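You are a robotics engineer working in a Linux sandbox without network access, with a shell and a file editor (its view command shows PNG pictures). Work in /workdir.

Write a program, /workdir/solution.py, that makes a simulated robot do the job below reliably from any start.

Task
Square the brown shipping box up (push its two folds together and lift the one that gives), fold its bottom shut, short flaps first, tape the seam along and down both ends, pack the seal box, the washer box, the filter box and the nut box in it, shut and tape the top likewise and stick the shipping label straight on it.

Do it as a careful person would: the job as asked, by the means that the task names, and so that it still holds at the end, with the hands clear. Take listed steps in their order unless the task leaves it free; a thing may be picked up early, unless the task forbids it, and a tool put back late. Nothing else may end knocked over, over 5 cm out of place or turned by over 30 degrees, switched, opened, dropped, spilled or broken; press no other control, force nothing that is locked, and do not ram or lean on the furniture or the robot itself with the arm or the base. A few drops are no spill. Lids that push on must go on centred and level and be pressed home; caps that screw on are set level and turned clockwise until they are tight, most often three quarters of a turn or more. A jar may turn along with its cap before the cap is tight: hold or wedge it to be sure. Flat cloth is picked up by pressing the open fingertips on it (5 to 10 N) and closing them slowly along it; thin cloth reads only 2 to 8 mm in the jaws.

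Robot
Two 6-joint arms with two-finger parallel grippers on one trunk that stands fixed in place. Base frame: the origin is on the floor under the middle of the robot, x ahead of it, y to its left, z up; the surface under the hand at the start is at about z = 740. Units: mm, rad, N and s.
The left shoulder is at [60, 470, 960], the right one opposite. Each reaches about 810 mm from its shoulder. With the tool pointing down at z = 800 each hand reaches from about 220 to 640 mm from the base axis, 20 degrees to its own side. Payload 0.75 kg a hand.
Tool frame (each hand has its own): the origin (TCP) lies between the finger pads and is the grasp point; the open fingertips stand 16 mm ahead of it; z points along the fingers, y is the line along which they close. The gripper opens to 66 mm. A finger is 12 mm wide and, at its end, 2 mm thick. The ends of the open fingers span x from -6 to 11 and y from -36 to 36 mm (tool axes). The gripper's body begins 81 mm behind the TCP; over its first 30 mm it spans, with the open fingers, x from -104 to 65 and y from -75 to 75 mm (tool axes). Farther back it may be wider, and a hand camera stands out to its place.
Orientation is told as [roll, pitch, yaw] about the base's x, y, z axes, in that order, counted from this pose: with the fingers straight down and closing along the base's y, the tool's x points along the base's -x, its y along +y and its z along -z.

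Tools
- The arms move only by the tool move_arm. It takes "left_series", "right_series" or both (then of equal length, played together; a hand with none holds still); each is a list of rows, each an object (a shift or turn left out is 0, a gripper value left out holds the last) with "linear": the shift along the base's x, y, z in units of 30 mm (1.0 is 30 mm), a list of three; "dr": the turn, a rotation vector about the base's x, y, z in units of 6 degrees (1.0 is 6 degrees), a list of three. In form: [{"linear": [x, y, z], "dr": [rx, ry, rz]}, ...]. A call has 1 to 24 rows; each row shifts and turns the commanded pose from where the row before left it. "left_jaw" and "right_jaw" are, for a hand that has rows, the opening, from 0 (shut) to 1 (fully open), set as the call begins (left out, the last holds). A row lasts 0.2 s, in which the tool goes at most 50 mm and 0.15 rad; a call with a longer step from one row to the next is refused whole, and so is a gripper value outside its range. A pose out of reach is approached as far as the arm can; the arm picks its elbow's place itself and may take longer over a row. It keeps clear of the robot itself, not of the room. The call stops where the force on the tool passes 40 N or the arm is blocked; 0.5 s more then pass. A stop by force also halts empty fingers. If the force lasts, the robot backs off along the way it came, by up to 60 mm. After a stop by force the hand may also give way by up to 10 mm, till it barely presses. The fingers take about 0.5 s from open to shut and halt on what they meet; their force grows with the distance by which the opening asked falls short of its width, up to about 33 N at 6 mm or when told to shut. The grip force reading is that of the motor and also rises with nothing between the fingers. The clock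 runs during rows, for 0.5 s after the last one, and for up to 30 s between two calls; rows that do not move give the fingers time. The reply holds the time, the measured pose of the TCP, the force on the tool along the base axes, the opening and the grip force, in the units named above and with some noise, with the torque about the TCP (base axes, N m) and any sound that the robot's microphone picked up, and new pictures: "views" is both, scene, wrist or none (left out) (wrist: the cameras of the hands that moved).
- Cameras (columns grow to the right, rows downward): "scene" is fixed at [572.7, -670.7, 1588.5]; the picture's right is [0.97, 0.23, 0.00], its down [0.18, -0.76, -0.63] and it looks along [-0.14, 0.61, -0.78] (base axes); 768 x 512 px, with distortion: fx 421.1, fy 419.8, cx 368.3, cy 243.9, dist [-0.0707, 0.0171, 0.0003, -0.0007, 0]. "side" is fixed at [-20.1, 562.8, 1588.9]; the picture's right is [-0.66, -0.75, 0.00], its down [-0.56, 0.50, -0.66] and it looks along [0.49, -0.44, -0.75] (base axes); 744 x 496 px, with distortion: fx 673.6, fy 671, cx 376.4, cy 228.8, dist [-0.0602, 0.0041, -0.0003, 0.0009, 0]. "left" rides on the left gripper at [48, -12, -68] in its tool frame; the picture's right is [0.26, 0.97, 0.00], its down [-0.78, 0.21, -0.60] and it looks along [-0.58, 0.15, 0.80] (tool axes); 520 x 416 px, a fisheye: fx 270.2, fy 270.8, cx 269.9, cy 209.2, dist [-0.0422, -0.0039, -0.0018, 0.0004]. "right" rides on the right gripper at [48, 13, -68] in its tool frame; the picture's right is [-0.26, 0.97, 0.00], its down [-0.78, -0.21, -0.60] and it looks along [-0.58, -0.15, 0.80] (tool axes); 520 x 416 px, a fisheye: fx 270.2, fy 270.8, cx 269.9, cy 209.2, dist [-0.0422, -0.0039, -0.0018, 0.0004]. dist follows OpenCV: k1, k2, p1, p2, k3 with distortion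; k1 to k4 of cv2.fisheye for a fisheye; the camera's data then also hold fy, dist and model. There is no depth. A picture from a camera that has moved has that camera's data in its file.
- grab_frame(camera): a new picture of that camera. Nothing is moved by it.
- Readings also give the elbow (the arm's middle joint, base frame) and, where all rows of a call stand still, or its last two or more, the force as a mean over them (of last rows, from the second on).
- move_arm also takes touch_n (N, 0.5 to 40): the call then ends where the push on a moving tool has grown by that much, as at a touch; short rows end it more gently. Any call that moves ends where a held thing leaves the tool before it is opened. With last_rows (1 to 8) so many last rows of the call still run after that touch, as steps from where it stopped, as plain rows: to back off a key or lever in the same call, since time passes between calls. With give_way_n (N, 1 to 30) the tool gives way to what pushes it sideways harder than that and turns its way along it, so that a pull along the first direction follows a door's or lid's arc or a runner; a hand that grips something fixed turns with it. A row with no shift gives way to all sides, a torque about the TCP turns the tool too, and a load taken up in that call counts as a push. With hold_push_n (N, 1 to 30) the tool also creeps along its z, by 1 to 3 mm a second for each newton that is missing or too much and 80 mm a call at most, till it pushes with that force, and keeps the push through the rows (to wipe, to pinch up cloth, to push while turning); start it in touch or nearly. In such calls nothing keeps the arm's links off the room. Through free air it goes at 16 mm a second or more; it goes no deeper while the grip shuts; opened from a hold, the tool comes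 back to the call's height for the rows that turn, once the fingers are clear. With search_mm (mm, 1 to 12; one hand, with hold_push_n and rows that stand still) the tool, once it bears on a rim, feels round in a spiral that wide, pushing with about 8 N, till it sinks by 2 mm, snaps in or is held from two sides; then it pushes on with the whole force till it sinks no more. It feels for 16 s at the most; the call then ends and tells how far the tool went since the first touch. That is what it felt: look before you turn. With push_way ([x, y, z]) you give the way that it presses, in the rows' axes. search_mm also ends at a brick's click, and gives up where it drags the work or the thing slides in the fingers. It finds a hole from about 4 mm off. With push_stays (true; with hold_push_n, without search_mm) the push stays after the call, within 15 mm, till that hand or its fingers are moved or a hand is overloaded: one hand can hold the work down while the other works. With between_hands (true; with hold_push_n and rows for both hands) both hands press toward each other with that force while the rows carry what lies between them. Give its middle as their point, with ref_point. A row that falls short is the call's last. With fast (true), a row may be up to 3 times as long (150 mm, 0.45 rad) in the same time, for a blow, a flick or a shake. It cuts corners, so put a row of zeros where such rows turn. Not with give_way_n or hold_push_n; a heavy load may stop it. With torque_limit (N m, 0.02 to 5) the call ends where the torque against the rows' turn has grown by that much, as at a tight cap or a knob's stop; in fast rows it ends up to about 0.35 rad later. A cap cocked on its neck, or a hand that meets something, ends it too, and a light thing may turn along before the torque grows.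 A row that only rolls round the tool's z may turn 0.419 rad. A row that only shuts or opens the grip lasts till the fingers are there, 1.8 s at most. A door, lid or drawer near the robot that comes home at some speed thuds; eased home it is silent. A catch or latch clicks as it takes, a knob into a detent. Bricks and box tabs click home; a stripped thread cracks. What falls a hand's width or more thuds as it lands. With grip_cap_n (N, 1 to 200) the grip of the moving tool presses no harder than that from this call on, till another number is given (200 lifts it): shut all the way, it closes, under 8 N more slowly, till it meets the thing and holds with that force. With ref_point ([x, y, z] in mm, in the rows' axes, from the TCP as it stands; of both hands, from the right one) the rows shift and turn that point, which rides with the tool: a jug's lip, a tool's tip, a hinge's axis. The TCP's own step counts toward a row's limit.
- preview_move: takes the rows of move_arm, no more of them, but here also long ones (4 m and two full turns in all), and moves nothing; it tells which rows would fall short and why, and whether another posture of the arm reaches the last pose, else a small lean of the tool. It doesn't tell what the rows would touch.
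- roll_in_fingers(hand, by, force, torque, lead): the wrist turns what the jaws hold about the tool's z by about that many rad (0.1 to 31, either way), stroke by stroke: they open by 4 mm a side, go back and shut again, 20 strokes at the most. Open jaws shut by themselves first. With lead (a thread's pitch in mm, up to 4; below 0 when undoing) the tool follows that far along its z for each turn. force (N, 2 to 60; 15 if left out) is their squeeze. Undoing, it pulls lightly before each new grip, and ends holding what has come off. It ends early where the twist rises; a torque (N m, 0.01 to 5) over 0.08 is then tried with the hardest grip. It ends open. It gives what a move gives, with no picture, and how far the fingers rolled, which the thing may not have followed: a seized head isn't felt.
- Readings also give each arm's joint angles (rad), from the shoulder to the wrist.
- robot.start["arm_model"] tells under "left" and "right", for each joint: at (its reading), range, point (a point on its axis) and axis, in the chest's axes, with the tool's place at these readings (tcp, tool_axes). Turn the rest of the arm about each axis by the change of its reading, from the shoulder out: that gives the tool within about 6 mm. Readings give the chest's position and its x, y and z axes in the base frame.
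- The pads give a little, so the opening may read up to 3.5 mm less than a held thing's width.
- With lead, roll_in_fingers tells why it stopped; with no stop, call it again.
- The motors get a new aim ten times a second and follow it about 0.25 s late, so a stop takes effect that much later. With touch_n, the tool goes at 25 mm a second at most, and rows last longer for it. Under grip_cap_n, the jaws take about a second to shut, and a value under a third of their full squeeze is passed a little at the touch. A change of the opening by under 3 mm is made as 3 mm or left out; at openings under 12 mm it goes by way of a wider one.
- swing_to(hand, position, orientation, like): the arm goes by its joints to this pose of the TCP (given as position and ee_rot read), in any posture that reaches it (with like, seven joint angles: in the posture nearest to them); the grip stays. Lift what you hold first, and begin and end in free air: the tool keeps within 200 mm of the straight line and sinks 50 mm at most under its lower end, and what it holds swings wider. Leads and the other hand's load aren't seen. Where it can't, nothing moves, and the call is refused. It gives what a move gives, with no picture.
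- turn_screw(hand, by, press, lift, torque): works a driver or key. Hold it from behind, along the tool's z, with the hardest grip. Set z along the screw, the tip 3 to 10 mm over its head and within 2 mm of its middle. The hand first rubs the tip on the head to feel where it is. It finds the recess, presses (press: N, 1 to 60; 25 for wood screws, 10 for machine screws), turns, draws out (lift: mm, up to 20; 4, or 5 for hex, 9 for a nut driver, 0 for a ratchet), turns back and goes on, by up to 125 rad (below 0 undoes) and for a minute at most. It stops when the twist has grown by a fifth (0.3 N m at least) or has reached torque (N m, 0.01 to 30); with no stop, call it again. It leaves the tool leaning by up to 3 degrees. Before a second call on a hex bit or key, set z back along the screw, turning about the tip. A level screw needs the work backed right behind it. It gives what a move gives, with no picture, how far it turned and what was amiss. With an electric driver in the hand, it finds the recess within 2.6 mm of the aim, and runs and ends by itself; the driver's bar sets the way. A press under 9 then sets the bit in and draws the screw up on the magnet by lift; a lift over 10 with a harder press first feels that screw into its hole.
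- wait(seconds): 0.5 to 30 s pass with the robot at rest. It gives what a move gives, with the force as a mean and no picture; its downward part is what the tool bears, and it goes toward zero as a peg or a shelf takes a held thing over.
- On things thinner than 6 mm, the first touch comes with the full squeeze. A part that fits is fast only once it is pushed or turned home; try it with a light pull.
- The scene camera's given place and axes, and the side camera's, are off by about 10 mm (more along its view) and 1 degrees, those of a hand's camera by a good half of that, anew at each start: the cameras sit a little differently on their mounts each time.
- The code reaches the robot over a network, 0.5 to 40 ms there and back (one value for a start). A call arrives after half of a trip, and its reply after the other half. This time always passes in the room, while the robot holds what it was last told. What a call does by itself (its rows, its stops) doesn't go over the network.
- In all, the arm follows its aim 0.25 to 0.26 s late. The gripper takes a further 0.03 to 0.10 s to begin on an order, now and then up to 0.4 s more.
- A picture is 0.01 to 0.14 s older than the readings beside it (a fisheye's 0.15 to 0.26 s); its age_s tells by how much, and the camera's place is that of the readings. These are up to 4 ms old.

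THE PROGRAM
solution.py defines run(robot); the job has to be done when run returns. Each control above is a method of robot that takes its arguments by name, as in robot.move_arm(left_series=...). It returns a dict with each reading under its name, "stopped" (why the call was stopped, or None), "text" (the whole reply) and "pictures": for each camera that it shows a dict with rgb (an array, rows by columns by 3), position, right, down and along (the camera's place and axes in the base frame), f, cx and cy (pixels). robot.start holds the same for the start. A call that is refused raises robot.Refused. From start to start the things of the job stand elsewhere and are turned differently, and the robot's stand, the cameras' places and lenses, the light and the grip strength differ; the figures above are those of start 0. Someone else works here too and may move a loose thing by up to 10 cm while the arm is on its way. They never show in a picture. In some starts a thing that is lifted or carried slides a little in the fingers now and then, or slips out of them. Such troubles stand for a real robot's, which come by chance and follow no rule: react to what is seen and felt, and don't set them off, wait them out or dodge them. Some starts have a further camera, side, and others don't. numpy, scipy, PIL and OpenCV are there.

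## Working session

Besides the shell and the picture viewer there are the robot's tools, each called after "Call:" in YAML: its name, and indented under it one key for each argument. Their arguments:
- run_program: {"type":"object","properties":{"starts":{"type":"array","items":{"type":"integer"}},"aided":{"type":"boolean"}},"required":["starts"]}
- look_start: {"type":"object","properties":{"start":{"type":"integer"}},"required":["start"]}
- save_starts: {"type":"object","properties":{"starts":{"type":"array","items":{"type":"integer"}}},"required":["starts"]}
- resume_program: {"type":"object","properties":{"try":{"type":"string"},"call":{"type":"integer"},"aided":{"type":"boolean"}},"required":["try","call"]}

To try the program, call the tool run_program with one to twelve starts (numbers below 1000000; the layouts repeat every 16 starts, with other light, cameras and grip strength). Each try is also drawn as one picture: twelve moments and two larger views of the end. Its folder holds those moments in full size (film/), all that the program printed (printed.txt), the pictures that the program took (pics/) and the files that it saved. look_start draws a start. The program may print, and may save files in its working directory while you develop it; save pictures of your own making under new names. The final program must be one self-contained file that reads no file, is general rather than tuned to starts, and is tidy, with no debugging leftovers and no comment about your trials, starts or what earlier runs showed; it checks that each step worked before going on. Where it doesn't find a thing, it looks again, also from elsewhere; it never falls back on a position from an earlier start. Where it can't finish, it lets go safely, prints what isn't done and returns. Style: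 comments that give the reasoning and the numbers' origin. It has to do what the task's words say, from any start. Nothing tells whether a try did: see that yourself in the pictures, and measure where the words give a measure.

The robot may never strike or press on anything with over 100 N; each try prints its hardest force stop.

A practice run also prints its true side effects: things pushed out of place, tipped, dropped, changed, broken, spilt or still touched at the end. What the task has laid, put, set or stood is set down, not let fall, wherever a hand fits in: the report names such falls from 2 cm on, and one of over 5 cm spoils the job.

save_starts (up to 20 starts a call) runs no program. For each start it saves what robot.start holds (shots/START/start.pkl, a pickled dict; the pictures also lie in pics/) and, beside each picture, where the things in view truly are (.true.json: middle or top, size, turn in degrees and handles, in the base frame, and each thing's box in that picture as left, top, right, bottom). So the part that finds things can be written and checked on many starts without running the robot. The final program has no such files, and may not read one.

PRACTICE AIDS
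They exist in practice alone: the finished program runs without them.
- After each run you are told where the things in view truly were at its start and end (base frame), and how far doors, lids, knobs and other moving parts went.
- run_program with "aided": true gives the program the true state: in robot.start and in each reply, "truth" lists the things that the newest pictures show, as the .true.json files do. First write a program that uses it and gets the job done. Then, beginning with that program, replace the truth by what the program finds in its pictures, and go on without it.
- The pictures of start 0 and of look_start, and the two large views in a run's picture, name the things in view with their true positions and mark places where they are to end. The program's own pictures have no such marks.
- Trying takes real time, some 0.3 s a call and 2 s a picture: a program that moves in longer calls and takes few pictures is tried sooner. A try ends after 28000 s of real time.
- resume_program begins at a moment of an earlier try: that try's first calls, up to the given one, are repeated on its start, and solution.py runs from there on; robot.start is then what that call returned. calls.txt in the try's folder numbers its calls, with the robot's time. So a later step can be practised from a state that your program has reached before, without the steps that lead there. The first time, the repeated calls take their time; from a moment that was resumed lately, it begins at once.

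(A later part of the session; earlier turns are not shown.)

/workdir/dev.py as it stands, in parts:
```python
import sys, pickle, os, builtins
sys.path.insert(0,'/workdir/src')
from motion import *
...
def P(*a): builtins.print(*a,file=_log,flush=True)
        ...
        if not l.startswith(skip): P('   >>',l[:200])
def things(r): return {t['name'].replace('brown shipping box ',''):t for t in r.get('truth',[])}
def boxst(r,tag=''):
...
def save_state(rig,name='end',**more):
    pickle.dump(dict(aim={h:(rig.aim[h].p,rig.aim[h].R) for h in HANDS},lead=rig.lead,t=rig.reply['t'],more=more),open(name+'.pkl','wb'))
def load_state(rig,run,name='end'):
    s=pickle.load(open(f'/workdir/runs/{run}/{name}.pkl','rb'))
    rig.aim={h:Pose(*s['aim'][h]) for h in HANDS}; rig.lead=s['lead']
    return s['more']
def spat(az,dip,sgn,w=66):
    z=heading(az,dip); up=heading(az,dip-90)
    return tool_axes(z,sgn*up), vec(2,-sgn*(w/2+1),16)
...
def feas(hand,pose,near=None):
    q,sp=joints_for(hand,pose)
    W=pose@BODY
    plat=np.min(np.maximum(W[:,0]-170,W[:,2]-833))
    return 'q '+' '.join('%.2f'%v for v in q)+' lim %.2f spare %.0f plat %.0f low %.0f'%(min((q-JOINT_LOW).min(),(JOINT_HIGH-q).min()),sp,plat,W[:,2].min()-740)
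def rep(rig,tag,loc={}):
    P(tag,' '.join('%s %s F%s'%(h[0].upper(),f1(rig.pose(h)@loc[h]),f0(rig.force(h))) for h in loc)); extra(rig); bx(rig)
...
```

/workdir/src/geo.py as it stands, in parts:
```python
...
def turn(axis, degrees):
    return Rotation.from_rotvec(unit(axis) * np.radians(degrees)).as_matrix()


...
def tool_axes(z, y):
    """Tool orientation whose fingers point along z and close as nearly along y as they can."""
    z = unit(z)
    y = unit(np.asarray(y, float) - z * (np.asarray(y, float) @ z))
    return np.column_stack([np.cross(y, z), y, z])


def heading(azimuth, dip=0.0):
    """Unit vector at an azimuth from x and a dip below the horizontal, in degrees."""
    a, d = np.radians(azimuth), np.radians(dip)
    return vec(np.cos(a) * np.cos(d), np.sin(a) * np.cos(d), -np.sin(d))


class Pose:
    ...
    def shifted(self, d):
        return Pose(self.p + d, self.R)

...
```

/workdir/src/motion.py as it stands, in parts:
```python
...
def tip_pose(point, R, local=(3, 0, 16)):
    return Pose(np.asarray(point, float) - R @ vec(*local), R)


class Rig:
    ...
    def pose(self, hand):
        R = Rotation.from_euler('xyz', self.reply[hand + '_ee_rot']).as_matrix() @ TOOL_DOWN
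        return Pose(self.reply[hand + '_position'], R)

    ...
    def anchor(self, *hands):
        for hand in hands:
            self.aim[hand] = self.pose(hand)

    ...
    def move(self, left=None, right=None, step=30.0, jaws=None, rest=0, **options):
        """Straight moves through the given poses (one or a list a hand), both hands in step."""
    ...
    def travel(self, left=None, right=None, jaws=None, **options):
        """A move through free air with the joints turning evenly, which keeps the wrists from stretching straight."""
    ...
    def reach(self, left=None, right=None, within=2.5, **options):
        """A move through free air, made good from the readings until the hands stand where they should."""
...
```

```bash
cd /workdir; head -8 runs/016_start4/calls.txt; cat > solution.py <<'E'
import sys
sys.path.insert(0,'/workdir')
from dev import *
def run(robot):
    rig=Rig(robot)
    rig.reply=robot.grab_frame(camera='side') | {} if False else rig.reply
    b=things(rig.reply)['brown shipping box']; F=Pose([b['centre'][0],b['centre'][1],0],turn(Z,b['yaw']+90)); a0=b['yaw']+90
    RL,lL=spat(a0-5,49,1,0); lL=vec(2,-2,16); RR,lR=spat(a0+95,58,1)
    tl=lambda: rig.pose('left')@lL
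    tr=lambda: rig.pose('right')@lR
    L={'left':lL}; Rr={'right':lR}; B={**L,**Rr}
    PL=lambda *p: tip_pose(F@vec(*p),RL,lL)
    PR=lambda *p: tip_pose(F@vec(*p),RR,lR)
    P(feas('left',PL(-142,0,741)))
    rig.travel(left=PL(-138,-10,850),right=PR(-60,-280,850),jaws={'left':0})
    rig.reach(left=PL(-138,-10,765),right=PR(-60,-280,765)); rep(rig,'above',B)
    rig.move(left=PL(-138,-10,715),step=4,touch_n=8); zl=tl()[2]; rep(rig,'touch',B)
    rig.anchor('left')
    rig.move(right=PR(-60,-280,715),step=4,touch_n=8); rep(rig,'touch',B); zr=tr()[2]
    rig.anchor('right')
    rig.reach(left=PL(-138,-10,zl+12),right=PR(-60,-275,zr+12));
    for x in (-132,-124,-116):
        rig.reach(left=PL(x,-10,zl+5),within=1.5,step=5); rep(rig,'fwd',L)
    rig.move(left=rig.aim['left'].shifted(vec(3,0,-10)),step=4); rep(rig,'press',L)
    b=things(rig.reply)['brown shipping box']; F=Pose([b['centre'][0],b['centre'][1],0],turn(Z,b['yaw']+90))
    for y in (-268,-257):
        rig.reach(right=PR(-45,y,zr+2),within=1.5,step=5); rep(rig,'in',Rr)
    def arc(th):
        a=np.radians(th); r=np.interp(th,[0,30,80],[145,141,128])
        return PR(-45,-110-r*np.cos(a)-3*np.sin(a),zr+2+r*np.sin(a))
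    for ths in ((4,8),(15,22,30),(40,50),(60,70),(80,90),(100,110)):
        rig.move(right=[arc(t) for t in ths],step=8); rep(rig,'lift%d'%ths[-1],B)
    robot.grab_frame(camera='side');robot.grab_frame(camera='scene')
    save_state(rig,'up',zl=zl,zr=zr)
    for ths in ((100,90),(80,70),(60,50)):
        rig.move(right=[arc(t) for t in ths],step=8); rep(rig,'back%d'%ths[-1],B)
    robot.wait(seconds=5); rig.move(right=rig.aim['right'].shifted(vec(0,-10,0))); rep(rig,'later',B)
    robot.grab_frame(camera='side')
    save_state(rig,zl=zl,zr=zr)
E
sed -i '/if False else/d' solution.py
```

```text
1 2.4 s move_arm
2 5.3 s move_arm
3 6.0 s move_arm
4 7.7 s move_arm
5 8.7 s move_arm
6 8.7 s grab_frame
7 11.0 s move_arm
8 12.2 s move_arm
```

Call:
resume_program:
  try: "016_start4"
  call: 6
  aided: true

```text
start 4: the program ran to its end; ended at 52 s after 34 calls; force stops 0; side effects: none; picture: runs/017_start4/film.png
truly, at the start (base frame, mm): brown shipping box middle [410.0, 50.0, 742.0], turned -90.0 degrees; seal box middle [631.0, 421.0, 764.0], turned 150.0 degrees; brown shipping box inside top [365.0, 50.0, 818.0], turned -90.0 degrees; washer box middle [579.0, 336.0, 766.0], turned 145.0 degrees; filter box middle [521.0, 489.0, 763.0], turned 147.0 degrees; nut box middle [468.0, 405.0, 765.0], turned 151.0 degrees; shipping label middle [450.0, -450.0, 821.0], turned -90.0 degrees; brown shipping box back bottom flap middle [321.0, -100.0, 751.0], turned to 0.0 degrees (shut 90.0, open 0.0); brown shipping box back wall middle [410.0, -100.0, 751.0], turned to 178.0 degrees (shut 90.0, open 0.0); brown shipping box front bottom flap middle [321.0, 50.0, 742.0], turned to 0.0 degrees (shut 90.0, open 0.0); brown shipping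 box left bottom flap middle [325.0, 85.0, 748.0], turned to 0.0 degrees (shut 90.0, open 0.0); brown shipping box back top flap middle [499.0, -100.0, 751.0], turned to 0.0 degrees (shut 90.0, open 0.0); brown shipping box left wall middle [410.0, 85.0, 748.0], turned to 2.0 degrees (shut 90.0, open 0.0); brown shipping box front top flap middle [499.0, 50.0, 742.0], turned to 0.0 degrees (shut 90.0, open 0.0); brown shipping box left top flap middle [495.0, 85.0, 748.0], turned to 0.0 degrees (shut 90.0, open 0.0); red tape gun middle [410.0, -315.0, 775.0], turned 0.0 degrees
truly, at the end (base frame, mm): brown shipping box middle [438.0, 69.0, 742.0], turned -98.0 degrees; seal box middle [631.0, 421.0, 764.0], turned 150.0 degrees; brown shipping box inside top [394.0, 75.0, 818.0], turned -98.0 degrees; washer box middle [579.0, 336.0, 766.0], turned 145.0 degrees; filter box middle [521.0, 489.0, 763.0], turned 147.0 degrees; nut box middle [468.0, 405.0, 765.0], turned 151.0 degrees; shipping label middle [450.0, -450.0, 821.0], turned -90.0 degrees; brown shipping box front bottom flap middle [350.0, 80.0, 742.0], turned to 0.0 degrees (shut 90.0, open 0.0); brown shipping box left bottom flap middle [359.0, 115.0, 748.0], turned to 0.0 degrees (shut 90.0, open 0.0); brown shipping box back wall middle [419.0, -80.0, 751.0], turned to 178.0 degrees (shut 90.0, open 0.0); brown shipping box back bottom flap middle [331.0, -68.0, 751.0], turned to 0.0 degrees (shut 90.0, open 0.0); brown shipping box left wall middle [443.0, 104.0, 748.0], turned to 2.0 degrees (shut 90.0, open 0.0); brown shipping box back top flap middle [507.0, -92.0, 751.0], turned to 0.0 degrees (shut 90.0, open 0.0); brown shipping box left top flap middle [527.0, 92.0, 748.0], turned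 to 0.0 degrees (shut 90.0, open 0.0); brown shipping box front top flap middle [526.0, 57.0, 742.0], turned to 0.1 degrees (shut 90.0, open 0.0); red tape gun middle [410.0, -315.0, 775.0], turned 0.0 degrees
truly, parts that move: brown shipping box back bottom flap turns from 90 (shut) to 0 (open) degrees: 0 at the start, 0 to 0 on the way, 0 at the end; brown shipping box back wall turns from 90 (shut) to 0 (open) degrees: 178 at the start, 178 to 178 on the way, 178 at the end; brown shipping box front bottom flap turns from 90 (shut) to 0 (open) degrees: 0 at the start, 0 to 0.1 on the way, 0 at the end; brown shipping box left bottom flap turns from 90 (shut) to 0 (open) degrees: 0 at the start, 0 to 0 on the way, 0 at the end; brown shipping box back top flap turns from 90 (shut) to 0 (open) degrees: 0 at the start, 0 to 0 on the way, 0 at the end; brown shipping box left wall turns from 90 (shut) to 0 (open) degrees: 2 at the start, 2 to 2 on the way, 2 at the end; brown shipping box front top flap turns from 90 (shut) to 0 (open) degrees: 0 at the start, 0 to 0.1 on the way, 0.1 at the end; brown shipping box left top flap turns from 90 (shut) to 0 (open) degrees: 0 at the start, 0 to 0 on the way, 0 at the end
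```

```bash
cd /workdir; ./last
```

```text
== 017_start4  (40 calls)
q 1.31 0.64 1.98 -1.37 0.64 0.73 lim 0.44 spare 225 plat -13 low 26
above L [301.6 63.0 799.0] F[-1 -1 4] R [336.3 -212.2 768.0] F[1 2 2]
   >> left hand out of reach, approached as far as the arm can: row 3 (row 3: the arm would meet the robot's body; short by 20.0 mm and 0.017 rad)
      [435.0, 61.0, 742.0] -97.0 0 bw=178 lw=2
touch L [301.6 63.0 798.9] F[-1 -2 3] R [336.3 -212.2 767.0] F[1 1 3]
   >> left hand out of reach, approached as far as the arm can: row 1 (row 1: the arm would meet the robot's body; short by 4.0 mm and 0.0 rad)
      [435.0, 61.0, 742.0] -97.0 0 bw=178 lw=2
touch L [301.2 63.6 798.0] F[-1 2 -1] R [341.4 -209.8 742.2] F[-2 -4 5]
   >> stopped in row 9 (right hand): the force on the tool changed by as much as was asked; the commanded pose now lies on the row's line, as far along as the tool got
      [435.0, 61.0, 742.0] -97.0 0 bw=178 lw=2
fwd L [302.4 68.5 804.6] F[-2 6 2]
      [435.0, 61.0, 742.0] -97.0 0 bw=178 lw=2
fwd L [309.0 64.3 802.9] F[-2 3 -2]
      [435.0, 61.0, 742.0] -97.0 0 bw=178 lw=2
fwd L [318.7 64.7 804.0] F[0 -2 2]
      [435.0, 61.0, 742.0] -97.0 0 bw=178 lw=2
press L [321.7 65.2 793.9] F[-3 7 3]
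      [435.0, 61.0, 742.0] -97.0 0 bw=178 lw=2
in R [358.4 -199.8 743.1] F[-6 -2 3]
      [435.0, 61.0, 742.0] -97.0 0 bw=178 lw=2
in R [358.1 -188.2 744.0] F[-6 -4 3]
      [437.0, 64.0, 742.0] -97.0 0 bw=178 lw=2
lift8 L [322.3 64.6 794.2] F[-2 4 3] R [359.0 -181.6 762.2] F[-2 -1 -5]
      [438.0, 69.0, 742.0] -98.0 0 bw=178 lw=2
lift30 L [322.5 64.4 794.2] F[-2 4 3] R [362.0 -164.6 811.8] F[-1 -2 -6]
      [438.0, 69.0, 742.0] -98.0 0 bw=178 lw=2
lift50 L [322.7 64.2 794.3] F[-1 3 3] R [368.5 -130.4 847.0] F[-5 -5 -0]
      [438.0, 69.0, 742.0] -98.0 0 bw=178 lw=2
lift70 L [322.8 63.9 794.3] F[-2 3 3] R [373.6 -88.5 862.3] F[-6 -6 0]
      [438.0, 69.0, 742.0] -98.0 0 bw=178 lw=2
lift90 L [323.0 63.8 794.3] F[-1 3 2] R [377.7 -46.0 866.1] F[-7 -8 -0]
      [438.0, 69.0, 742.0] -98.0 0 bw=178 lw=2
lift110 L [323.1 63.7 794.3] F[-2 2 2] R [383.4 -3.6 857.3] F[-7 -9 0]
      [438.0, 69.0, 742.0] -98.0 0 bw=178 lw=2
back90 L [323.2 63.6 794.3] F[-1 3 3] R [379.1 -46.0 862.9] F[8 9 -2]
      [438.0, 69.0, 742.0] -98.0 0 bw=178 lw=2
back70 L [323.3 63.6 794.3] F[-0 2 2] R [373.2 -89.1 858.9] F[6 8 -1]
      [438.0, 69.0, 742.0] -98.0 0 bw=178 lw=2
back50 L [323.5 63.4 794.2] F[-2 3 3] R [367.4 -130.9 844.0] F[6 6 -2]
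      [438.0, 69.0, 742.0] -98.0 0 bw=178 lw=2
later L [323.7 63.3 794.1] F[-0 2 2] R [367.2 -139.9 844.1] F[6 6 -2]
      [438.0, 69.0, 742.0] -98.0 0 bw=178 lw=2
```

```bash
cd /workdir; python3 - <<'E'
s=open('solution.py').read()
s=s.replace("""    rig=Rig(robot)
""","""    rig=Rig(robot)
    R0=tool_axes(heading(-50,62),heading(40)); l0=vec(3,0,16)
    rig.travel(left=tip_pose([390,0,800],R0,l0))
    rig.move(left=tip_pose([390,0,715],R0,l0),step=6,touch_n=8)
    rig.move(left=rig.aim['left'].shifted(-4*Z),step=4)
    rig.move(left=rig.aim['left'].shifted(vec(68,15,0)),step=8); rep(rig,'slid',{'left':l0})
    rig.move(left=rig.aim['left'].shifted(60*Z)); rig.anchor('left')
    robot.grab_frame(camera='side'); rig.move(left=rig.aim['left'].shifted(10*Z)); rep(rig,'free',{'left':l0})
""").replace("a0-5,49","a0-15,49")
open('solution.py','w').write(s)
E
./py -c "
from dev import *
R,l=spat(-15,49,1,0)
for x in (310,320,330): print(feas('left',tip_pose([x,50,741],R,l)))
print(feas('left',tip_pose([460,15,750],tool_axes(heading(-50,62),heading(40)))))
"
```

```text
q 1.28 0.68 1.87 -1.34 0.61 0.61 lim 0.41 spare 200 plat 2 low 26
q 1.26 0.69 1.86 -1.34 0.60 0.59 lim 0.40 spare 197 plat 12 low 26
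q 1.24 0.70 1.84 -1.35 0.59 0.57 lim 0.39 spare 194 plat 14 low 26
q 0.85 0.84 1.35 0.03 0.46 -0.05 lim 0.26 spare 98 plat 177 low 53
```

Call:
run_program:
  starts: [4]
  aided: true

```text
start 4: the program ran to its end; ended at 62 s after 48 calls; force stops 0; side effects: ct carton front bottom is still touched; ct carton back bottom is still touched; picture: runs/018_start4/film.png
truly, at the start (base frame, mm): brown shipping box middle [410.0, 50.0, 742.0], turned -90.0 degrees; seal box middle [631.0, 421.0, 764.0], turned 150.0 degrees; brown shipping box inside top [365.0, 50.0, 818.0], turned -90.0 degrees; washer box middle [579.0, 336.0, 766.0], turned 145.0 degrees; filter box middle [521.0, 489.0, 763.0], turned 147.0 degrees; nut box middle [468.0, 405.0, 765.0], turned 151.0 degrees; shipping label middle [450.0, -450.0, 821.0], turned -90.0 degrees; brown shipping box back bottom flap middle [321.0, -100.0, 751.0], turned to 0.0 degrees (shut 90.0, open 0.0); brown shipping box back wall middle [410.0, -100.0, 751.0], turned to 178.0 degrees (shut 90.0, open 0.0); brown shipping box front bottom flap middle [321.0, 50.0, 742.0], turned to 0.0 degrees (shut 90.0, open 0.0); brown shipping box left bottom flap middle [325.0, 85.0, 748.0], turned to 0.0 degrees (shut 90.0, open 0.0); brown shipping box back top flap middle [499.0, -100.0, 751.0], turned to 0.0 degrees (shut 90.0, open 0.0); brown shipping box left wall middle [410.0, 85.0, 748.0], turned to 2.0 degrees (shut 90.0, open 0.0); brown shipping box front top flap middle [499.0, 50.0, 742.0], turned to 0.0 degrees (shut 90.0, open 0.0); brown shipping box left top flap middle [495.0, 85.0, 748.0], turned to 0.0 degrees (shut 90.0, open 0.0); red tape gun middle [410.0, -315.0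, 775.0], turned 0.0 degrees
truly, at the end (base frame, mm): brown shipping box middle [496.0, 66.0, 742.0], turned -92.0 degrees; seal box middle [631.0, 421.0, 764.0], turned 150.0 degrees; brown shipping box inside top [452.0, 68.0, 819.0], turned -92.0 degrees; washer box middle [579.0, 336.0, 766.0], turned 145.0 degrees; filter box middle [521.0, 489.0, 763.0], turned 147.0 degrees; nut box middle [468.0, 405.0, 765.0], turned 151.0 degrees; shipping label middle [450.0, -450.0, 821.0], turned -90.0 degrees; brown shipping box front bottom flap middle [408.0, 70.0, 742.0], turned to 0.2 degrees (shut 90.0, open 0.0); brown shipping box right bottom flap middle [405.0, -86.0, 803.0], turned to 1.3 degrees (shut 90.0, open 0.0); brown shipping box left bottom flap middle [414.0, 136.0, 805.0], turned to 0.4 degrees (shut 90.0, open 0.0); brown shipping box back bottom flap middle [403.0, -20.0, 865.0], turned to 1.1 degrees (shut 90.0, open 0.0); brown shipping box right wall middle [490.0, -90.0, 803.0], turned to 53.1 degrees (shut 90.0, open 0.0); brown shipping box back wall middle [492.0, -24.0, 866.0], turned to 126.9 degrees (shut 90.0, open 0.0); brown shipping box left wall middle [499.0, 132.0, 805.0], turned to 53.1 degrees (shut 90.0, open 0.0); brown shipping box right top flap middle [574.0, -94.0, 803.0], turned to -0.0 degrees (shut 90.0, open 0.0); brown shipping box back top flap middle [581.0, -28.0, 866.0], turned to 0.0 degrees (shut 90.0, open 0.0)
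truly, parts that move: brown shipping box back bottom flap turns from 90 (shut) to 0 (open) degrees: 0 at the start, 0 to 7.6 on the way, 1.1 at the end; brown shipping box back wall turns from 90 (shut) to 0 (open) degrees: 178 at the start, 70.8 to 178 on the way, 126.9 at the end; brown shipping box front bottom flap turns from 90 (shut) to 0 (open) degrees: 0 at the start, -0.1 to 1 on the way, 0.2 at the end; brown shipping box left bottom flap turns from 90 (shut) to 0 (open) degrees: 0 at the start, -0.7 to 0.5 on the way, 0.4 at the end; brown shipping box back top flap turns from 90 (shut) to 0 (open) degrees: 0 at the start, 0 to 0 on the way, 0 at the end; brown shipping box left wall turns from 90 (shut) to 0 (open) degrees: 2 at the start, 2 to 109.2 on the way, 53.1 at the end; brown shipping box front top flap turns from 90 (shut) to 0 (open) degrees: 0 at the start, 0 to 0.1 on the way, -0 at the end; brown shipping box left top flap turns from 90 (shut) to 0 (open) degrees: 0 at the start, 0 to 0 on the way, 0 at the end
```

```bash
cd /workdir; ./last
```

```text
== 018_start4  (48 calls)
slid L [446.3 11.8 756.4] F[-8 6 5]
      [466.0, 53.0, 742.0] -97.0 0 bw=178 lw=2
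free L [452.0 19.5 816.4] F[-1 1 -5]
      [466.0, 55.0, 742.0] -97.0 0 bw=178 lw=2
q 1.20 0.63 2.00 -1.62 0.50 0.73 lim 0.30 spare 230 plat 14 low 26
above L [328.0 62.1 765.8] F[1 -2 4] R [372.3 -216.0 764.8] F[-3 -1 0]
      [466.0, 55.0, 742.0] -97.0 0 bw=178 lw=2
touch L [328.1 63.1 738.8] F[-1 1 1] R [372.0 -215.8 765.0] F[-2 -1 1]
   >> stopped in row 9 (left hand): the force on the tool changed by as much as was asked; the commanded pose now lies on the row's line, as far along as the tool got
      [466.0, 55.0, 742.0] -97.0 0 bw=178 lw=2
touch L [327.6 61.8 738.7] F[1 -3 -0] R [375.3 -215.3 742.2] F[-1 -1 1]
   >> stopped in row 9 (right hand): the force on the tool changed by as much as was asked; the commanded pose now lies on the row's line, as far along as the tool got
      [466.0, 55.0, 742.0] -97.0 0 bw=178 lw=2
fwd L [332.7 60.8 742.7] F[0 -1 0]
      [468.0, 55.0, 742.0] -97.0 0 bw=178 lw=2
fwd L [342.2 62.7 742.3] F[0 2 1]
      [476.0, 56.0, 742.0] -97.0 0 lb=-1 bw=178 lw=2
fwd L [349.0 59.2 743.5] F[-4 6 3]
      [481.0, 55.0, 742.0] -97.0 0 lb=-1 bw=178 lw=2
press L [353.6 54.3 742.0] F[-6 7 11]
      [485.0, 52.0, 742.0] -96.0 0 bw=178 lw=2
in R [415.0 -209.6 745.6] F[-2 2 10]
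      [486.0, 52.0, 742.0] -96.0 0 bw=178 lw=2
in R [416.4 -201.5 744.4] F[5 -4 12]
      [487.0, 53.0, 742.0] -96.0 0 bw=178 lw=2
lift8 L [355.8 54.6 741.9] F[-6 6 10] R [406.2 -198.8 753.4] F[3 -3 -6]
      [487.0, 52.0, 742.0] -96.0 0 bw=175 lw=5
lift30 L [356.5 55.0 742.0] F[-3 6 11] R [407.6 -186.2 801.3] F[-0 -8 -5]
      [488.0, 53.0, 742.0] -96.0 0 bw=156 lw=24
lift50 L [357.1 55.3 742.0] F[-3 5 11] R [407.2 -141.4 836.9] F[-6 -8 -0]
      [489.0, 54.0, 742.0] -96.0 0 bw=132 lw=48
lift70 L [363.6 59.7 742.2] F[-4 7 8] R [426.3 -119.3 848.1] F[-7 -17 -1]
      [496.0, 66.0, 742.0] -92.0 0 bb=8 bw=125 lw=55
lift90 L [363.3 59.6 741.8] F[-0 6 9] R [418.2 -55.7 863.9] F[-7 -11 4]
      [496.0, 66.0, 742.0] -92.0 0 bb=2 bw=97 lw=83
lift110 L [363.4 59.6 741.8] F[-2 6 8] R [421.0 -5.3 856.4] F[-6 -9 3]
      [496.0, 66.0, 742.0] -92.0 0 bb=2 bw=71 lw=109
back90 L [363.4 59.5 741.8] F[-2 6 9] R [417.1 -47.5 863.4] F[8 6 3]
      [496.0, 66.0, 742.0] -92.0 1 bb=2 fb=1 rb=1 bw=88 lw=92 rw=92
back70 L [363.4 59.5 741.7] F[-2 6 10] R [413.4 -95.7 858.2] F[9 5 3]
      [496.0, 66.0, 743.0] -92.0 1 bb=2 fb=1 rb=1 bw=106 lw=74 rw=74
back50 L [363.4 59.3 741.8] F[-1 5 10] R [403.4 -135.8 834.8] F[8 6 -3]
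      [496.0, 66.0, 742.0] -92.0 0 bb=1 rb=1 bw=127 lw=53 rw=53
later L [363.6 59.0 742.0] F[-2 4 9] R [403.4 -146.8 835.1] F[7 5 -3]
      [496.0, 66.0, 742.0] -92.0 0 bb=1 rb=1 bw=127 lw=53 rw=53
```

View /workdir/runs/018_start4/film.png

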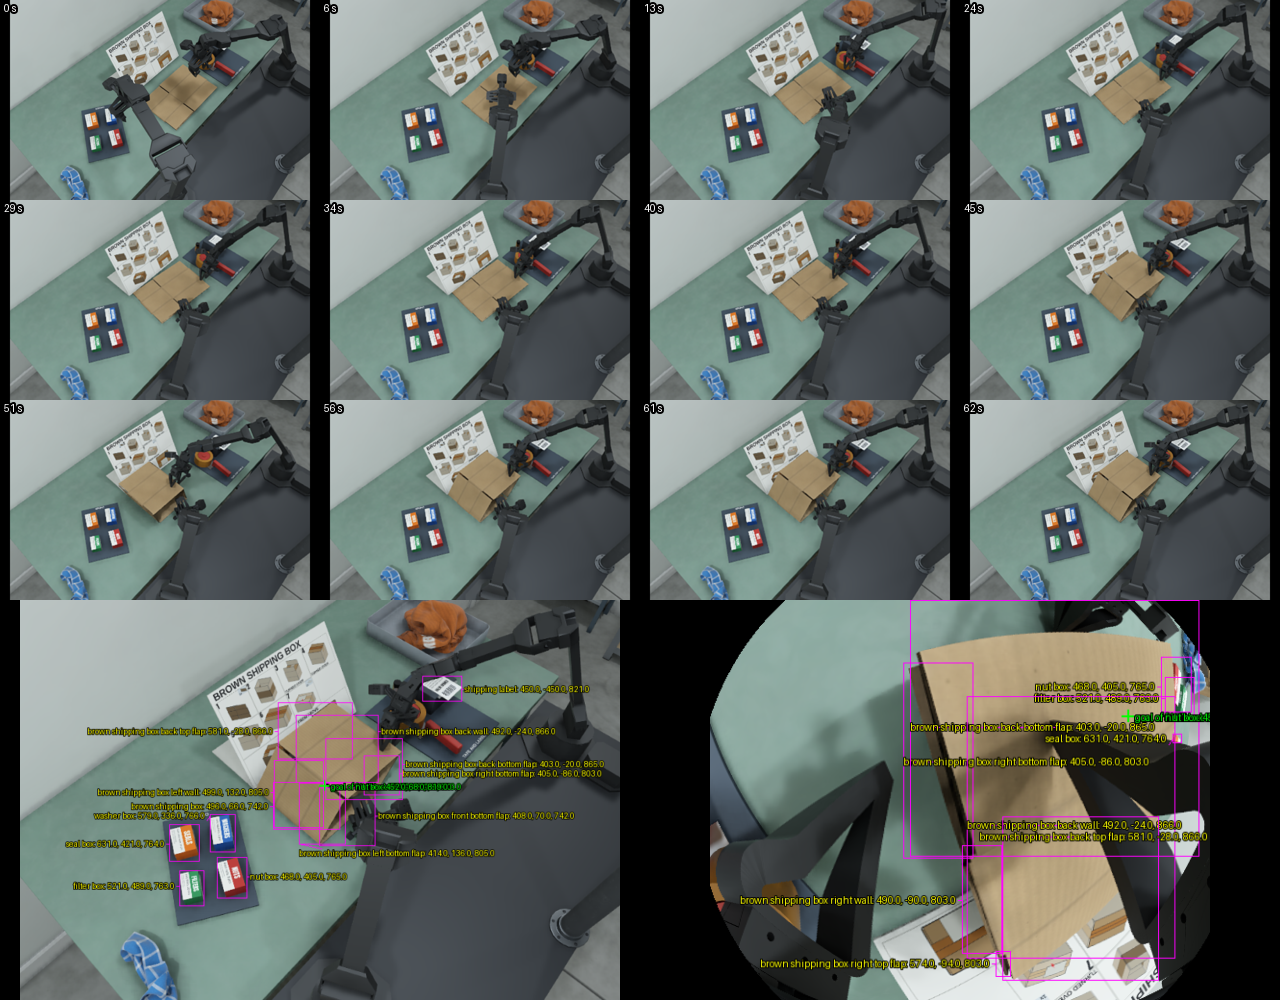

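```bash
cd /workdir; tail -9 runs/018_start4/calls.txt; cat > solution.py <<'E'
import sys
sys.path.insert(0,'/workdir')
from dev import *
def run(robot):
    rig=Rig(robot); m=load_state(rig,'018_start4','up')
    lL=vec(2,-2,16); lR=spat(0,58,1)[1]; B={'left':lL,'right':lR}
    rep(rig,'start',B)
    for k in range(6):
        rig.move(right=rig.aim['right'].shifted(vec(0,-10,6)),step=6); rep(rig,'out',{'right':lR})
    rig.move(right=rig.aim['right'].shifted(vec(0,-60,20)),step=10); rep(rig,'out',{'right':lR})
    rig.reply=robot.wait(seconds=10); rep(rig,'wait',B)
    rig.move(left=rig.aim['left'].shifted(vec(-5,0,20)),step=6); rig.move(left=rig.aim['left'].shifted(vec(-30,0,40)),step=6)
    robot.grab_frame(camera='side');robot.grab_frame(camera='scene')
    rig.reply=robot.wait(seconds=20); rep(rig,'wait',B)
    save_state(rig,**m)
E
```

```text
40 50.7 s move_arm
41 50.7 s grab_frame
42 50.7 s grab_frame
43 52.5 s move_arm
44 54.2 s move_arm
45 55.9 s move_arm
46 61.5 s wait
47 62.2 s move_arm
48 62.2 s grab_frame
```

Call:
resume_program:
  try: "018_start4"
  call: 42
  aided: true

```text
start 4: the program ran to its end; ended at 93 s after 13 calls; force stops 0; side effects: none; picture: runs/019_start4/film.png
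truly, at the start (base frame, mm): brown shipping box middle [410.0, 50.0, 742.0], turned -90.0 degrees; seal box middle [631.0, 421.0, 764.0], turned 150.0 degrees; brown shipping box inside top [365.0, 50.0, 818.0], turned -90.0 degrees; washer box middle [579.0, 336.0, 766.0], turned 145.0 degrees; filter box middle [521.0, 489.0, 763.0], turned 147.0 degrees; nut box middle [468.0, 405.0, 765.0], turned 151.0 degrees; shipping label middle [450.0, -450.0, 821.0], turned -90.0 degrees; brown shipping box back bottom flap middle [321.0, -100.0, 751.0], turned to 0.0 degrees (shut 90.0, open 0.0); brown shipping box back wall middle [410.0, -100.0, 751.0], turned to 178.0 degrees (shut 90.0, open 0.0); brown shipping box front bottom flap middle [321.0, 50.0, 742.0], turned to 0.0 degrees (shut 90.0, open 0.0); brown shipping box left bottom flap middle [325.0, 85.0, 748.0], turned to 0.0 degrees (shut 90.0, open 0.0); brown shipping box back top flap middle [499.0, -100.0, 751.0], turned to 0.0 degrees (shut 90.0, open 0.0); brown shipping box left wall middle [410.0, 85.0, 748.0], turned to 2.0 degrees (shut 90.0, open 0.0); brown shipping box front top flap middle [499.0, 50.0, 742.0], turned to 0.0 degrees (shut 90.0, open 0.0); brown shipping box left top flap middle [495.0, 85.0, 748.0], turned to 0.0 degrees (shut 90.0, open 0.0); red tape gun middle [410.0, -315.0, 775.0], turned 0.0 degrees
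truly, at the end (base frame, mm): brown shipping box middle [493.0, 67.0, 742.0], turned -93.0 degrees; seal box middle [631.0, 421.0, 764.0], turned 150.0 degrees; brown shipping box inside top [448.0, 70.0, 819.0], turned -93.0 degrees; washer box middle [579.0, 336.0, 766.0], turned 145.0 degrees; filter box middle [521.0, 489.0, 763.0], turned 147.0 degrees; nut box middle [468.0, 405.0, 765.0], turned 151.0 degrees; shipping label middle [450.0, -450.0, 821.0], turned -90.0 degrees; brown shipping box front bottom flap middle [404.0, 72.0, 742.0], turned to -0.2 degrees (shut 90.0, open 0.0); brown shipping box back bottom flap middle [400.0, -29.0, 857.0], turned to 0.4 degrees (shut 90.0, open 0.0); brown shipping box left bottom flap middle [411.0, 132.0, 801.0], turned to 0.4 degrees (shut 90.0, open 0.0); brown shipping box back wall middle [488.0, -33.0, 857.0], turned to 132.1 degrees (shut 90.0, open 0.0); brown shipping box right bottom flap middle [401.0, -89.0, 799.0], turned to 1.3 degrees (shut 90.0, open 0.0); brown shipping box right wall middle [485.0, -94.0, 798.0], turned to 47.9 degrees (shut 90.0, open 0.0); brown shipping box left wall middle [496.0, 129.0, 801.0], turned to 47.9 degrees (shut 90.0, open 0.0); brown shipping box back top flap middle [577.0, -37.0, 857.0], turned to 0.0 degrees (shut 90.0, open 0.0); brown shipping box right top flap middle [570.0, -98.0, 798.0], turned to -0.0 degrees (shut 90.0, open 0.0)
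truly, parts that move: brown shipping box back bottom flap turns from 90 (shut) to 0 (open) degrees: 0 at the start, 0 to 7.6 on the way, 0.4 at the end; brown shipping box back wall turns from 90 (shut) to 0 (open) degrees: 178 at the start, 70.8 to 178 on the way, 132.1 at the end; brown shipping box front bottom flap turns from 90 (shut) to 0 (open) degrees: 0 at the start, -0.2 to 0.4 on the way, -0.2 at the end; brown shipping box left bottom flap turns from 90 (shut) to 0 (open) degrees: 0 at the start, -0.7 to 0.5 on the way, 0.4 at the end; brown shipping box back top flap turns from 90 (shut) to 0 (open) degrees: 0 at the start, 0 to 0 on the way, 0 at the end; brown shipping box left wall turns from 90 (shut) to 0 (open) degrees: 2 at the start, 2 to 109.2 on the way, 47.9 at the end; brown shipping box front top flap turns from 90 (shut) to 0 (open) degrees: 0 at the start, -0.7 to 0.1 on the way, 0.1 at the end; brown shipping box left top flap turns from 90 (shut) to 0 (open) degrees: 0 at the start, 0 to 0 on the way, 0 at the end
```

```bash
cd /workdir; ./last
```

```text
== 019_start4  (55 calls)
start L [363.5 59.6 741.9] F[-2 6 9] R [421.0 -4.9 856.5] F[-8 -10 4]
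   >> taken
      [496.0, 66.0, 742.0] -92.0 0 bb=2 rb=5 bw=71 lw=109
out R [418.9 -15.8 859.4] F[9 9 2]
      [496.0, 66.0, 742.0] -92.0 0 bb=2 rb=1 ft=-1 bw=75 lw=105
out R [418.5 -26.2 862.3] F[8 9 1]
      [496.0, 66.0, 742.0] -92.0 0 bb=2 rb=1 ft=-1 bw=79 lw=101
out R [418.1 -37.6 865.4] F[9 9 -2]
      [496.0, 66.0, 742.0] -92.0 0 bb=2 rb=1 ft=-1 bw=86 lw=94
out R [417.5 -48.2 868.6] F[9 9 -2]
      [496.0, 66.0, 742.0] -92.0 0 bb=2 rb=1 bw=92 lw=88
out R [416.8 -58.4 874.9] F[10 9 -3]
      [496.0, 66.0, 742.0] -92.0 0 bb=2 rb=1 bw=96 lw=84
out R [417.4 -66.9 881.6] F[9 9 -2]
      [496.0, 66.0, 742.0] -92.0 0 bb=2 rb=1 bw=99 lw=81
out R [416.6 -125.5 905.7] F[9 7 -1]
      [496.0, 66.0, 742.0] -92.0 0 bb=1 rb=1 bw=128 lw=52
wait L [363.6 59.0 742.1] F[-2 4 9] R [416.1 -126.3 906.1] F[6 4 -1]
      [496.0, 66.0, 742.0] -92.0 0 bb=1 rb=1 bw=128 lw=52
wait L [320.4 62.6 794.1] F[1 -2 -4] R [415.6 -127.1 908.1] F[3 3 -1]
      [493.0, 67.0, 742.0] -93.0 0 rb=1 bw=132 lw=48
```

```bash
cd /workdir; cat > solution.py <<'E'
import sys
sys.path.insert(0,'/workdir')
from dev import *
def run(robot):
    rig=Rig(robot); m=load_state(rig,'018_start4','up')
    lL=vec(2,-2,16); RR,lR=spat(90,55,1); B={'left':lL,'right':lR}; Rr={'right':lR}
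    def arc(th,r=130,off=4):
        a=np.radians(th)
        return tip_pose([455,-44-r*np.cos(a)-off*np.sin(a),743.5+r*np.sin(a)-off*np.cos(a)],RR,lR)
    def go(a,b): rig.move(right=[arc(t) for t in np.linspace(a,b,int(abs(a-b)/8)+2)[1:]],step=12); rep(rig,'to %d'%b,Rr)
    rig.reply=robot.wait(seconds=25); rep(rig,'held',Rr)
    go(109,40)
    go(40,130); go(130,40)
    go(40,150); robot.grab_frame(camera='side'); go(150,55)
    go(55,150); rig.reply=robot.wait(seconds=10); go(150,55)
    robot.grab_frame(camera='side');robot.grab_frame(camera='scene')
    save_state(rig,**m)
E
```

```text
(no output)
```

Call:
resume_program:
  try: "018_start4"
  call: 42
  aided: true

```text
start 4: the program ran to its end; ended at 125 s after 13 calls; force stops 0; side effects: ct carton back bottom is still touched; ct carton front bottom is still touched; picture: runs/020_start4/film.png
truly, at the start (base frame, mm): brown shipping box middle [410.0, 50.0, 742.0], turned -90.0 degrees; seal box middle [631.0, 421.0, 764.0], turned 150.0 degrees; brown shipping box inside top [365.0, 50.0, 818.0], turned -90.0 degrees; washer box middle [579.0, 336.0, 766.0], turned 145.0 degrees; filter box middle [521.0, 489.0, 763.0], turned 147.0 degrees; nut box middle [468.0, 405.0, 765.0], turned 151.0 degrees; shipping label middle [450.0, -450.0, 821.0], turned -90.0 degrees; brown shipping box back bottom flap middle [321.0, -100.0, 751.0], turned to 0.0 degrees (shut 90.0, open 0.0); brown shipping box back wall middle [410.0, -100.0, 751.0], turned to 178.0 degrees (shut 90.0, open 0.0); brown shipping box front bottom flap middle [321.0, 50.0, 742.0], turned to 0.0 degrees (shut 90.0, open 0.0); brown shipping box left bottom flap middle [325.0, 85.0, 748.0], turned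 to 0.0 degrees (shut 90.0, open 0.0); brown shipping box back top flap middle [499.0, -100.0, 751.0], turned to 0.0 degrees (shut 90.0, open 0.0); brown shipping box left wall middle [410.0, 85.0, 748.0], turned to 2.0 degrees (shut 90.0, open 0.0); brown shipping box front top flap middle [499.0, 50.0, 742.0], turned to 0.0 degrees (shut 90.0, open 0.0); brown shipping box left top flap middle [495.0, 85.0, 748.0], turned to 0.0 degrees (shut 90.0, open 0.0); red tape gun middle [410.0, -315.0, 775.0], turned 0.0 degrees
truly, at the end (base frame, mm): brown shipping box middle [496.0, 104.0, 746.0], turned -81.0 degrees; seal box middle [631.0, 421.0, 764.0], turned 150.0 degrees; brown shipping box inside top [447.0, 96.0, 819.0], turned -81.0 degrees; washer box middle [579.0, 338.0, 766.0], turned 146.0 degrees; filter box middle [521.0, 489.0, 763.0], turned 147.0 degrees; nut box middle [468.0, 405.0, 765.0], turned 151.0 degrees; shipping label middle [450.0, -450.0, 821.0], turned -90.0 degrees; brown shipping box front bottom flap middle [409.0, 90.0, 742.0], turned to 4.5 degrees (shut 90.0, open 0.0); brown shipping box right bottom flap middle [429.0, -50.0, 808.0], turned to 1.2 degrees (shut 90.0, open 0.0); brown shipping box right wall middle [513.0, -38.0, 815.0], turned to 65.6 degrees (shut 90.0, open 0.0); brown shipping box left bottom flap middle [395.0, 169.0, 810.0], turned to 0.4 degrees (shut 90.0, open 0.0); brown shipping box back bottom flap middle [407.0, 27.0, 878.0], turned to 1.0 degrees (shut 90.0, open 0.0); brown shipping box back wall middle [495.0, 41.0, 886.0], turned to 114.4 degrees (shut 90.0, open 0.0); brown shipping box right top flap middle [596.0, -25.0, 821.0], turned to -0.0 degrees (shut 90.0, open 0.0); brown shipping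 box left wall middle [479.0, 183.0, 817.0], turned to 65.6 degrees (shut 90.0, open 0.0); brown shipping box back top flap middle [582.0, 54.0, 893.0], turned to 0.0 degrees (shut 90.0, open 0.0)
truly, parts that move: brown shipping box back bottom flap turns from 90 (shut) to 0 (open) degrees: 0 at the start, -1.3 to 1.9 on the way, 1 at the end; brown shipping box back wall turns from 90 (shut) to 0 (open) degrees: 178 at the start, 45 to 178 on the way, 114.4 at the end; brown shipping box front bottom flap turns from 90 (shut) to 0 (open) degrees: 0 at the start, -0.1 to 4.7 on the way, 4.5 at the end; brown shipping box left bottom flap turns from 90 (shut) to 0 (open) degrees: 0 at the start, 0 to 0.4 on the way, 0.4 at the end; brown shipping box back top flap turns from 90 (shut) to 0 (open) degrees: 0 at the start, 0 to 0 on the way, 0 at the end; brown shipping box left wall turns from 90 (shut) to 0 (open) degrees: 2 at the start, 2 to 131.5 on the way, 65.6 at the end; brown shipping box front top flap turns from 90 (shut) to 0 (open) degrees: 0 at the start, 0 to 0.2 on the way, 0 at the end; brown shipping box left top flap turns from 90 (shut) to 0 (open) degrees: 0 at the start, 0 to 0 on the way, 0 at the end
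```

```bash
cd /workdir; ./last
```

```text
== 020_start4  (55 calls)
held R [421.5 -3.4 855.4] F[-2 -3 3]
      [496.0, 66.0, 742.0] -92.0 0 bb=2 rb=4 bw=70 lw=110 rw=110
to 40 R [444.9 -139.1 828.0] F[-2 -6 18]
      [499.0, 77.0, 742.0] -88.0 0 bw=128 lw=52 rw=52
to 130 R [441.1 40.2 830.2] F[-13 -14 1]
      [499.0, 77.0, 742.0] -88.0 0 bb=-1 rb=2 bw=46 rw=134
to 40 R [437.8 -140.9 811.8] F[2 1 4]
      [499.0, 77.0, 742.0] -88.0 0 rb=2 bw=48 lw=132 rw=132
to 150 R [452.5 72.8 827.0] F[-9 -15 18]
      [509.0, 115.0, 742.0] -82.0 0 rb=2 bw=45 rw=135
to 55 R [449.4 -119.4 846.1] F[9 3 5]
      [497.0, 102.0, 746.0] -81.0 5 fb=5 rb=2 bw=115 lw=65 rw=65
to 150 R [446.8 74.9 821.0] F[-9 -14 14]
      [507.0, 124.0, 742.0] -82.0 0 rb=2 bw=45 rw=135
to 55 R [448.3 -117.8 846.4] F[9 4 5]
      [496.0, 104.0, 746.0] -81.0 4 bb=1 fb=4 rb=1 bw=114 lw=66 rw=66
```

```bash
cd /workdir; cat > solution.py <<'E'
import sys
sys.path.insert(0,'/workdir')
from dev import *
def run(robot):
    rig=Rig(robot)
    def frame():
        b=things(rig.reply)['brown shipping box']; return Pose([b['centre'][0],b['centre'][1],0],turn(Z,b['yaw']+90)), b['yaw']+90
    R0=tool_axes(heading(-50,62),heading(40)); l0=vec(3,0,16)
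    rig.travel(left=tip_pose([400,-15,800],R0,l0))
    rig.move(left=tip_pose([400,-15,715],R0,l0),step=6,touch_n=8)
    rig.move(left=rig.aim['left'].shifted(-4*Z),step=4)
    rig.move(left=rig.aim['left'].shifted(vec(52,-5,0)),step=8)
    rig.move(left=rig.aim['left'].shifted(60*Z)); rig.anchor('left')
    robot.grab_frame(camera='side'); rig.move(left=rig.aim['left'].shifted(10*Z)); rep(rig,'free',{'left':l0})
    F,a0=frame()
    RL,lL=spat(a0-15,49,1,0); lL=vec(2,-2,16); RR,lR=spat(a0+95,58,1)
    tl=lambda: rig.pose('left')@lL
    tr=lambda: rig.pose('right')@lR
    L={'left':lL}; Rr={'right':lR}; B={**L,**Rr}
    PL=lambda *p: tip_pose(F@vec(*p),RL,lL)
    PR=lambda *p: tip_pose(F@vec(*p),RR,lR)
    rig.travel(left=PL(-138,-10,850),right=PR(-70,-272,850),jaws={'left':0})
    rig.reach(left=PL(-138,-10,765),right=PR(-70,-272,765))
    rig.move(left=PL(-138,-10,715),step=4,touch_n=8); zl=tl()[2]; rep(rig,'touch',B)
    rig.anchor('left')
    rig.move(right=PR(-70,-272,715),step=4,touch_n=8); zr=tr()[2]
    rig.anchor('right')
    rig.reach(left=PL(-138,-10,zl+12),right=PR(-70,-272,zr+12));
    for x in (-132,-125):
        rig.reach(left=PL(x,-10,zl+5),within=1.5,step=5); rep(rig,'fwd',L)
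    rig.move(left=rig.aim['left'].shifted(vec(2,0,-11)),step=4); rep(rig,'press',L)
    F,a0=frame()
    for y in (-266,-257):
        rig.reach(right=PR(-70,y,zr+3),within=1.5,step=5); rep(rig,'in',Rr)
    def arc(th,closed=False):
        a=np.radians(th); r=np.interp(th,[0,30,80],[145,144,138]); x=np.interp(th,[10,60],[-70,-40])
        R,l=spat(a0+95,np.interp(th,[10,50],[58,47]),1)
        if closed: l=vec(2,-2,16); r=125
        return tip_pose(F@vec(x,-110-r*np.cos(a)-3*np.sin(a),zr+2+r*np.sin(a)-3*np.cos(a)*(th>90)),R,l)
    def go(a,b,c=False): rig.move(right=[arc(t,c) for t in np.linspace(a,b,int(abs(a-b)/8)+2)[1:]],step=12); rep(rig,'to %d'%b,Rr)
    go(0,30); go(30,60); go(60,90)
    robot.grab_frame(camera='side')
    save_state(rig,'up',zl=zl,zr=zr,F=(F.p,F.R),a0=a0)
    go(90,110)
    rig.reply=robot.wait(seconds=25)
    rig.move(right=arc(90)); rig.move(right=rig.aim['right'].shifted(vec(0,-110,30)),step=12); rep(rig,'out',Rr)
    rig.move(right=arc(35,True).shifted(vec(0,-40,30)),jaws={'right':0}); rig.move(right=arc(35,True))
    go(35,130,True); go(130,40,True)
    go(40,130,True); rig.reply=robot.wait(seconds=20); go(130,40,True)
    robot.grab_frame(camera='side');robot.grab_frame(camera='scene')
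    save_state(rig,zl=zl,zr=zr,F=(F.p,F.R),a0=a0)
E
```

```text
(no output)
```

Call:
run_program:
  starts: [4]
  aided: true

```text
start 4: the program ran to its end; ended at 113 s after 44 calls; force stops 0; side effects: ct carton front bottom is still touched; picture: runs/021_start4/film.png
truly, at the start (base frame, mm): brown shipping box middle [410.0, 50.0, 742.0], turned -90.0 degrees; seal box middle [631.0, 421.0, 764.0], turned 150.0 degrees; brown shipping box inside top [365.0, 50.0, 818.0], turned -90.0 degrees; washer box middle [579.0, 336.0, 766.0], turned 145.0 degrees; filter box middle [521.0, 489.0, 763.0], turned 147.0 degrees; nut box middle [468.0, 405.0, 765.0], turned 151.0 degrees; shipping label middle [450.0, -450.0, 821.0], turned -90.0 degrees; brown shipping box back bottom flap middle [321.0, -100.0, 751.0], turned to 0.0 degrees (shut 90.0, open 0.0); brown shipping box back wall middle [410.0, -100.0, 751.0], turned to 178.0 degrees (shut 90.0, open 0.0); brown shipping box front bottom flap middle [321.0, 50.0, 742.0], turned to 0.0 degrees (shut 90.0, open 0.0); brown shipping box left bottom flap middle [325.0, 85.0, 748.0], turned to 0.0 degrees (shut 90.0, open 0.0); brown shipping box back top flap middle [499.0, -100.0, 751.0], turned to 0.0 degrees (shut 90.0, open 0.0); brown shipping box left wall middle [410.0, 85.0, 748.0], turned to 2.0 degrees (shut 90.0, open 0.0); brown shipping box front top flap middle [499.0, 50.0, 742.0], turned to 0.0 degrees (shut 90.0, open 0.0); brown shipping box left top flap middle [495.0, 85.0, 748.0], turned to 0.0 degrees (shut 90.0, open 0.0); red tape gun middle [410.0, -315.0, 775.0], turned 0.0 degrees
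truly, at the end (base frame, mm): brown shipping box middle [479.0, 52.0, 742.0], turned -91.0 degrees; seal box middle [631.0, 421.0, 764.0], turned 150.0 degrees; brown shipping box inside top [434.0, 53.0, 819.0], turned -91.0 degrees; washer box middle [579.0, 336.0, 766.0], turned 145.0 degrees; filter box middle [521.0, 489.0, 763.0], turned 147.0 degrees; nut box middle [468.0, 405.0, 765.0], turned 151.0 degrees; shipping label middle [450.0, -450.0, 821.0], turned -90.0 degrees; brown shipping box front bottom flap middle [390.0, 53.0, 742.0], turned to -0.1 degrees (shut 90.0, open 0.0); brown shipping box right bottom flap middle [392.0, -64.0, 818.0], turned to 1.3 degrees (shut 90.0, open 0.0); brown shipping box right wall middle [477.0, -67.0, 818.0], turned to 84.7 degrees (shut 90.0, open 0.0); brown shipping box left bottom flap middle [396.0, 158.0, 819.0], turned to 0.1 degrees (shut 90.0, open 0.0); brown shipping box back bottom flap middle [390.0, 40.0, 895.0], turned to -0.6 degrees (shut 90.0, open 0.0); red tape gun middle [410.0, -315.0, 775.0], turned 0.0 degrees; brown shipping box left wall middle [481.0, 157.0, 819.0], turned to 84.7 degrees (shut 90.0, open 0.0); brown shipping box back wall middle [479.0, 38.0, 895.0], turned to 95.3 degrees (shut 90.0, open 0.0); brown shipping box right top flap middle [562.0, -68.0, 818.0], turned to -0.0 degrees (shut 90.0, open 0.0)
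truly, parts that move: brown shipping box back bottom flap turns from 90 (shut) to 0 (open) degrees: 0 at the start, -0.9 to 0 on the way, -0.6 at the end; brown shipping box back wall turns from 90 (shut) to 0 (open) degrees: 178 at the start, 50.3 to 178 on the way, 95.3 at the end; brown shipping box front bottom flap turns from 90 (shut) to 0 (open) degrees: 0 at the start, -1.2 to 0 on the way, -0.1 at the end; brown shipping box left bottom flap turns from 90 (shut) to 0 (open) degrees: 0 at the start, 0 to 0.2 on the way, 0.1 at the end; brown shipping box back top flap turns from 90 (shut) to 0 (open) degrees: 0 at the start, 0 to 0 on the way, 0 at the end; brown shipping box left wall turns from 90 (shut) to 0 (open) degrees: 2 at the start, 2 to 129.7 on the way, 84.7 at the end; brown shipping box front top flap turns from 90 (shut) to 0 (open) degrees: 0 at the start, 0 to 0.5 on the way, 0.4 at the end; brown shipping box left top flap turns from 90 (shut) to 0 (open) degrees: 0 at the start, 0 to 0 on the way, -0 at the end
```

```bash
cd /workdir; ./last
```

```text
== 021_start4  (44 calls)
free L [445.3 -15.8 816.1] F[-1 0 -5]
      [459.0, 42.0, 742.0] -96.0 0 bw=178 lw=2
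touch L [319.1 45.3 739.0] F[-0 0 -0] R [358.5 -221.3 764.6] F[-2 -1 0]
   >> stopped in row 9 (left hand): the force on the tool changed by as much as was asked; the commanded pose now lies on the row's line, as far along as the tool got
      [459.0, 42.0, 742.0] -96.0 0 bw=178 lw=2
fwd L [326.6 45.5 743.5] F[-0 -0 2]
      [462.0, 41.0, 742.0] -97.0 0 bw=178 lw=2
fwd L [334.0 44.8 743.9] F[-3 3 4]
      [466.0, 40.0, 742.0] -98.0 0 bw=178 lw=2
press L [337.1 40.4 741.9] F[-5 8 14]
      [469.0, 37.0, 742.0] -97.0 0 bw=178 lw=2
in R [366.7 -217.9 745.6] F[1 0 -3]
      [470.0, 37.0, 742.0] -97.0 0 bw=178 lw=2
in R [367.7 -211.0 744.9] F[-5 -5 3]
      [470.0, 37.0, 742.0] -97.0 0 bw=178 lw=2
to 30 R [382.7 -191.8 810.4] F[-2 -3 -6]
      [474.0, 43.0, 742.0] -95.0 0 bw=152 lw=28
to 60 R [406.3 -140.5 860.8] F[-8 -6 -0]
      [478.0, 52.0, 742.0] -91.0 0 fb=-1 bw=125 lw=55
to 90 R [418.5 -70.9 874.7] F[-7 -8 1]
      [478.0, 52.0, 742.0] -91.0 0 fb=-1 bw=94 lw=86
to 110 R [425.3 -23.8 867.6] F[-8 -9 1]
      [478.0, 52.0, 742.0] -91.0 0 bw=73 lw=107
out R [417.3 -177.3 908.6] F[8 5 -2]
      [478.0, 52.0, 742.0] -91.0 0 bw=122 lw=58
to 130 R [426.9 -13.4 815.6] F[-9 -10 3]
      [478.0, 52.0, 742.0] -91.0 0 bw=51 lw=129
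to 40 R [391.7 -184.4 801.3] F[6 5 -3]
      [478.0, 52.0, 742.0] -91.0 0 bw=110 lw=70
to 130 R [425.6 -13.1 815.7] F[-8 -8 4]
      [478.0, 52.0, 742.0] -91.0 0 bb=-1 bw=51 lw=129
to 40 R [390.2 -186.1 801.5] F[7 4 -4]
      [479.0, 52.0, 742.0] -91.0 0 bb=-1 bw=95 lw=85
```

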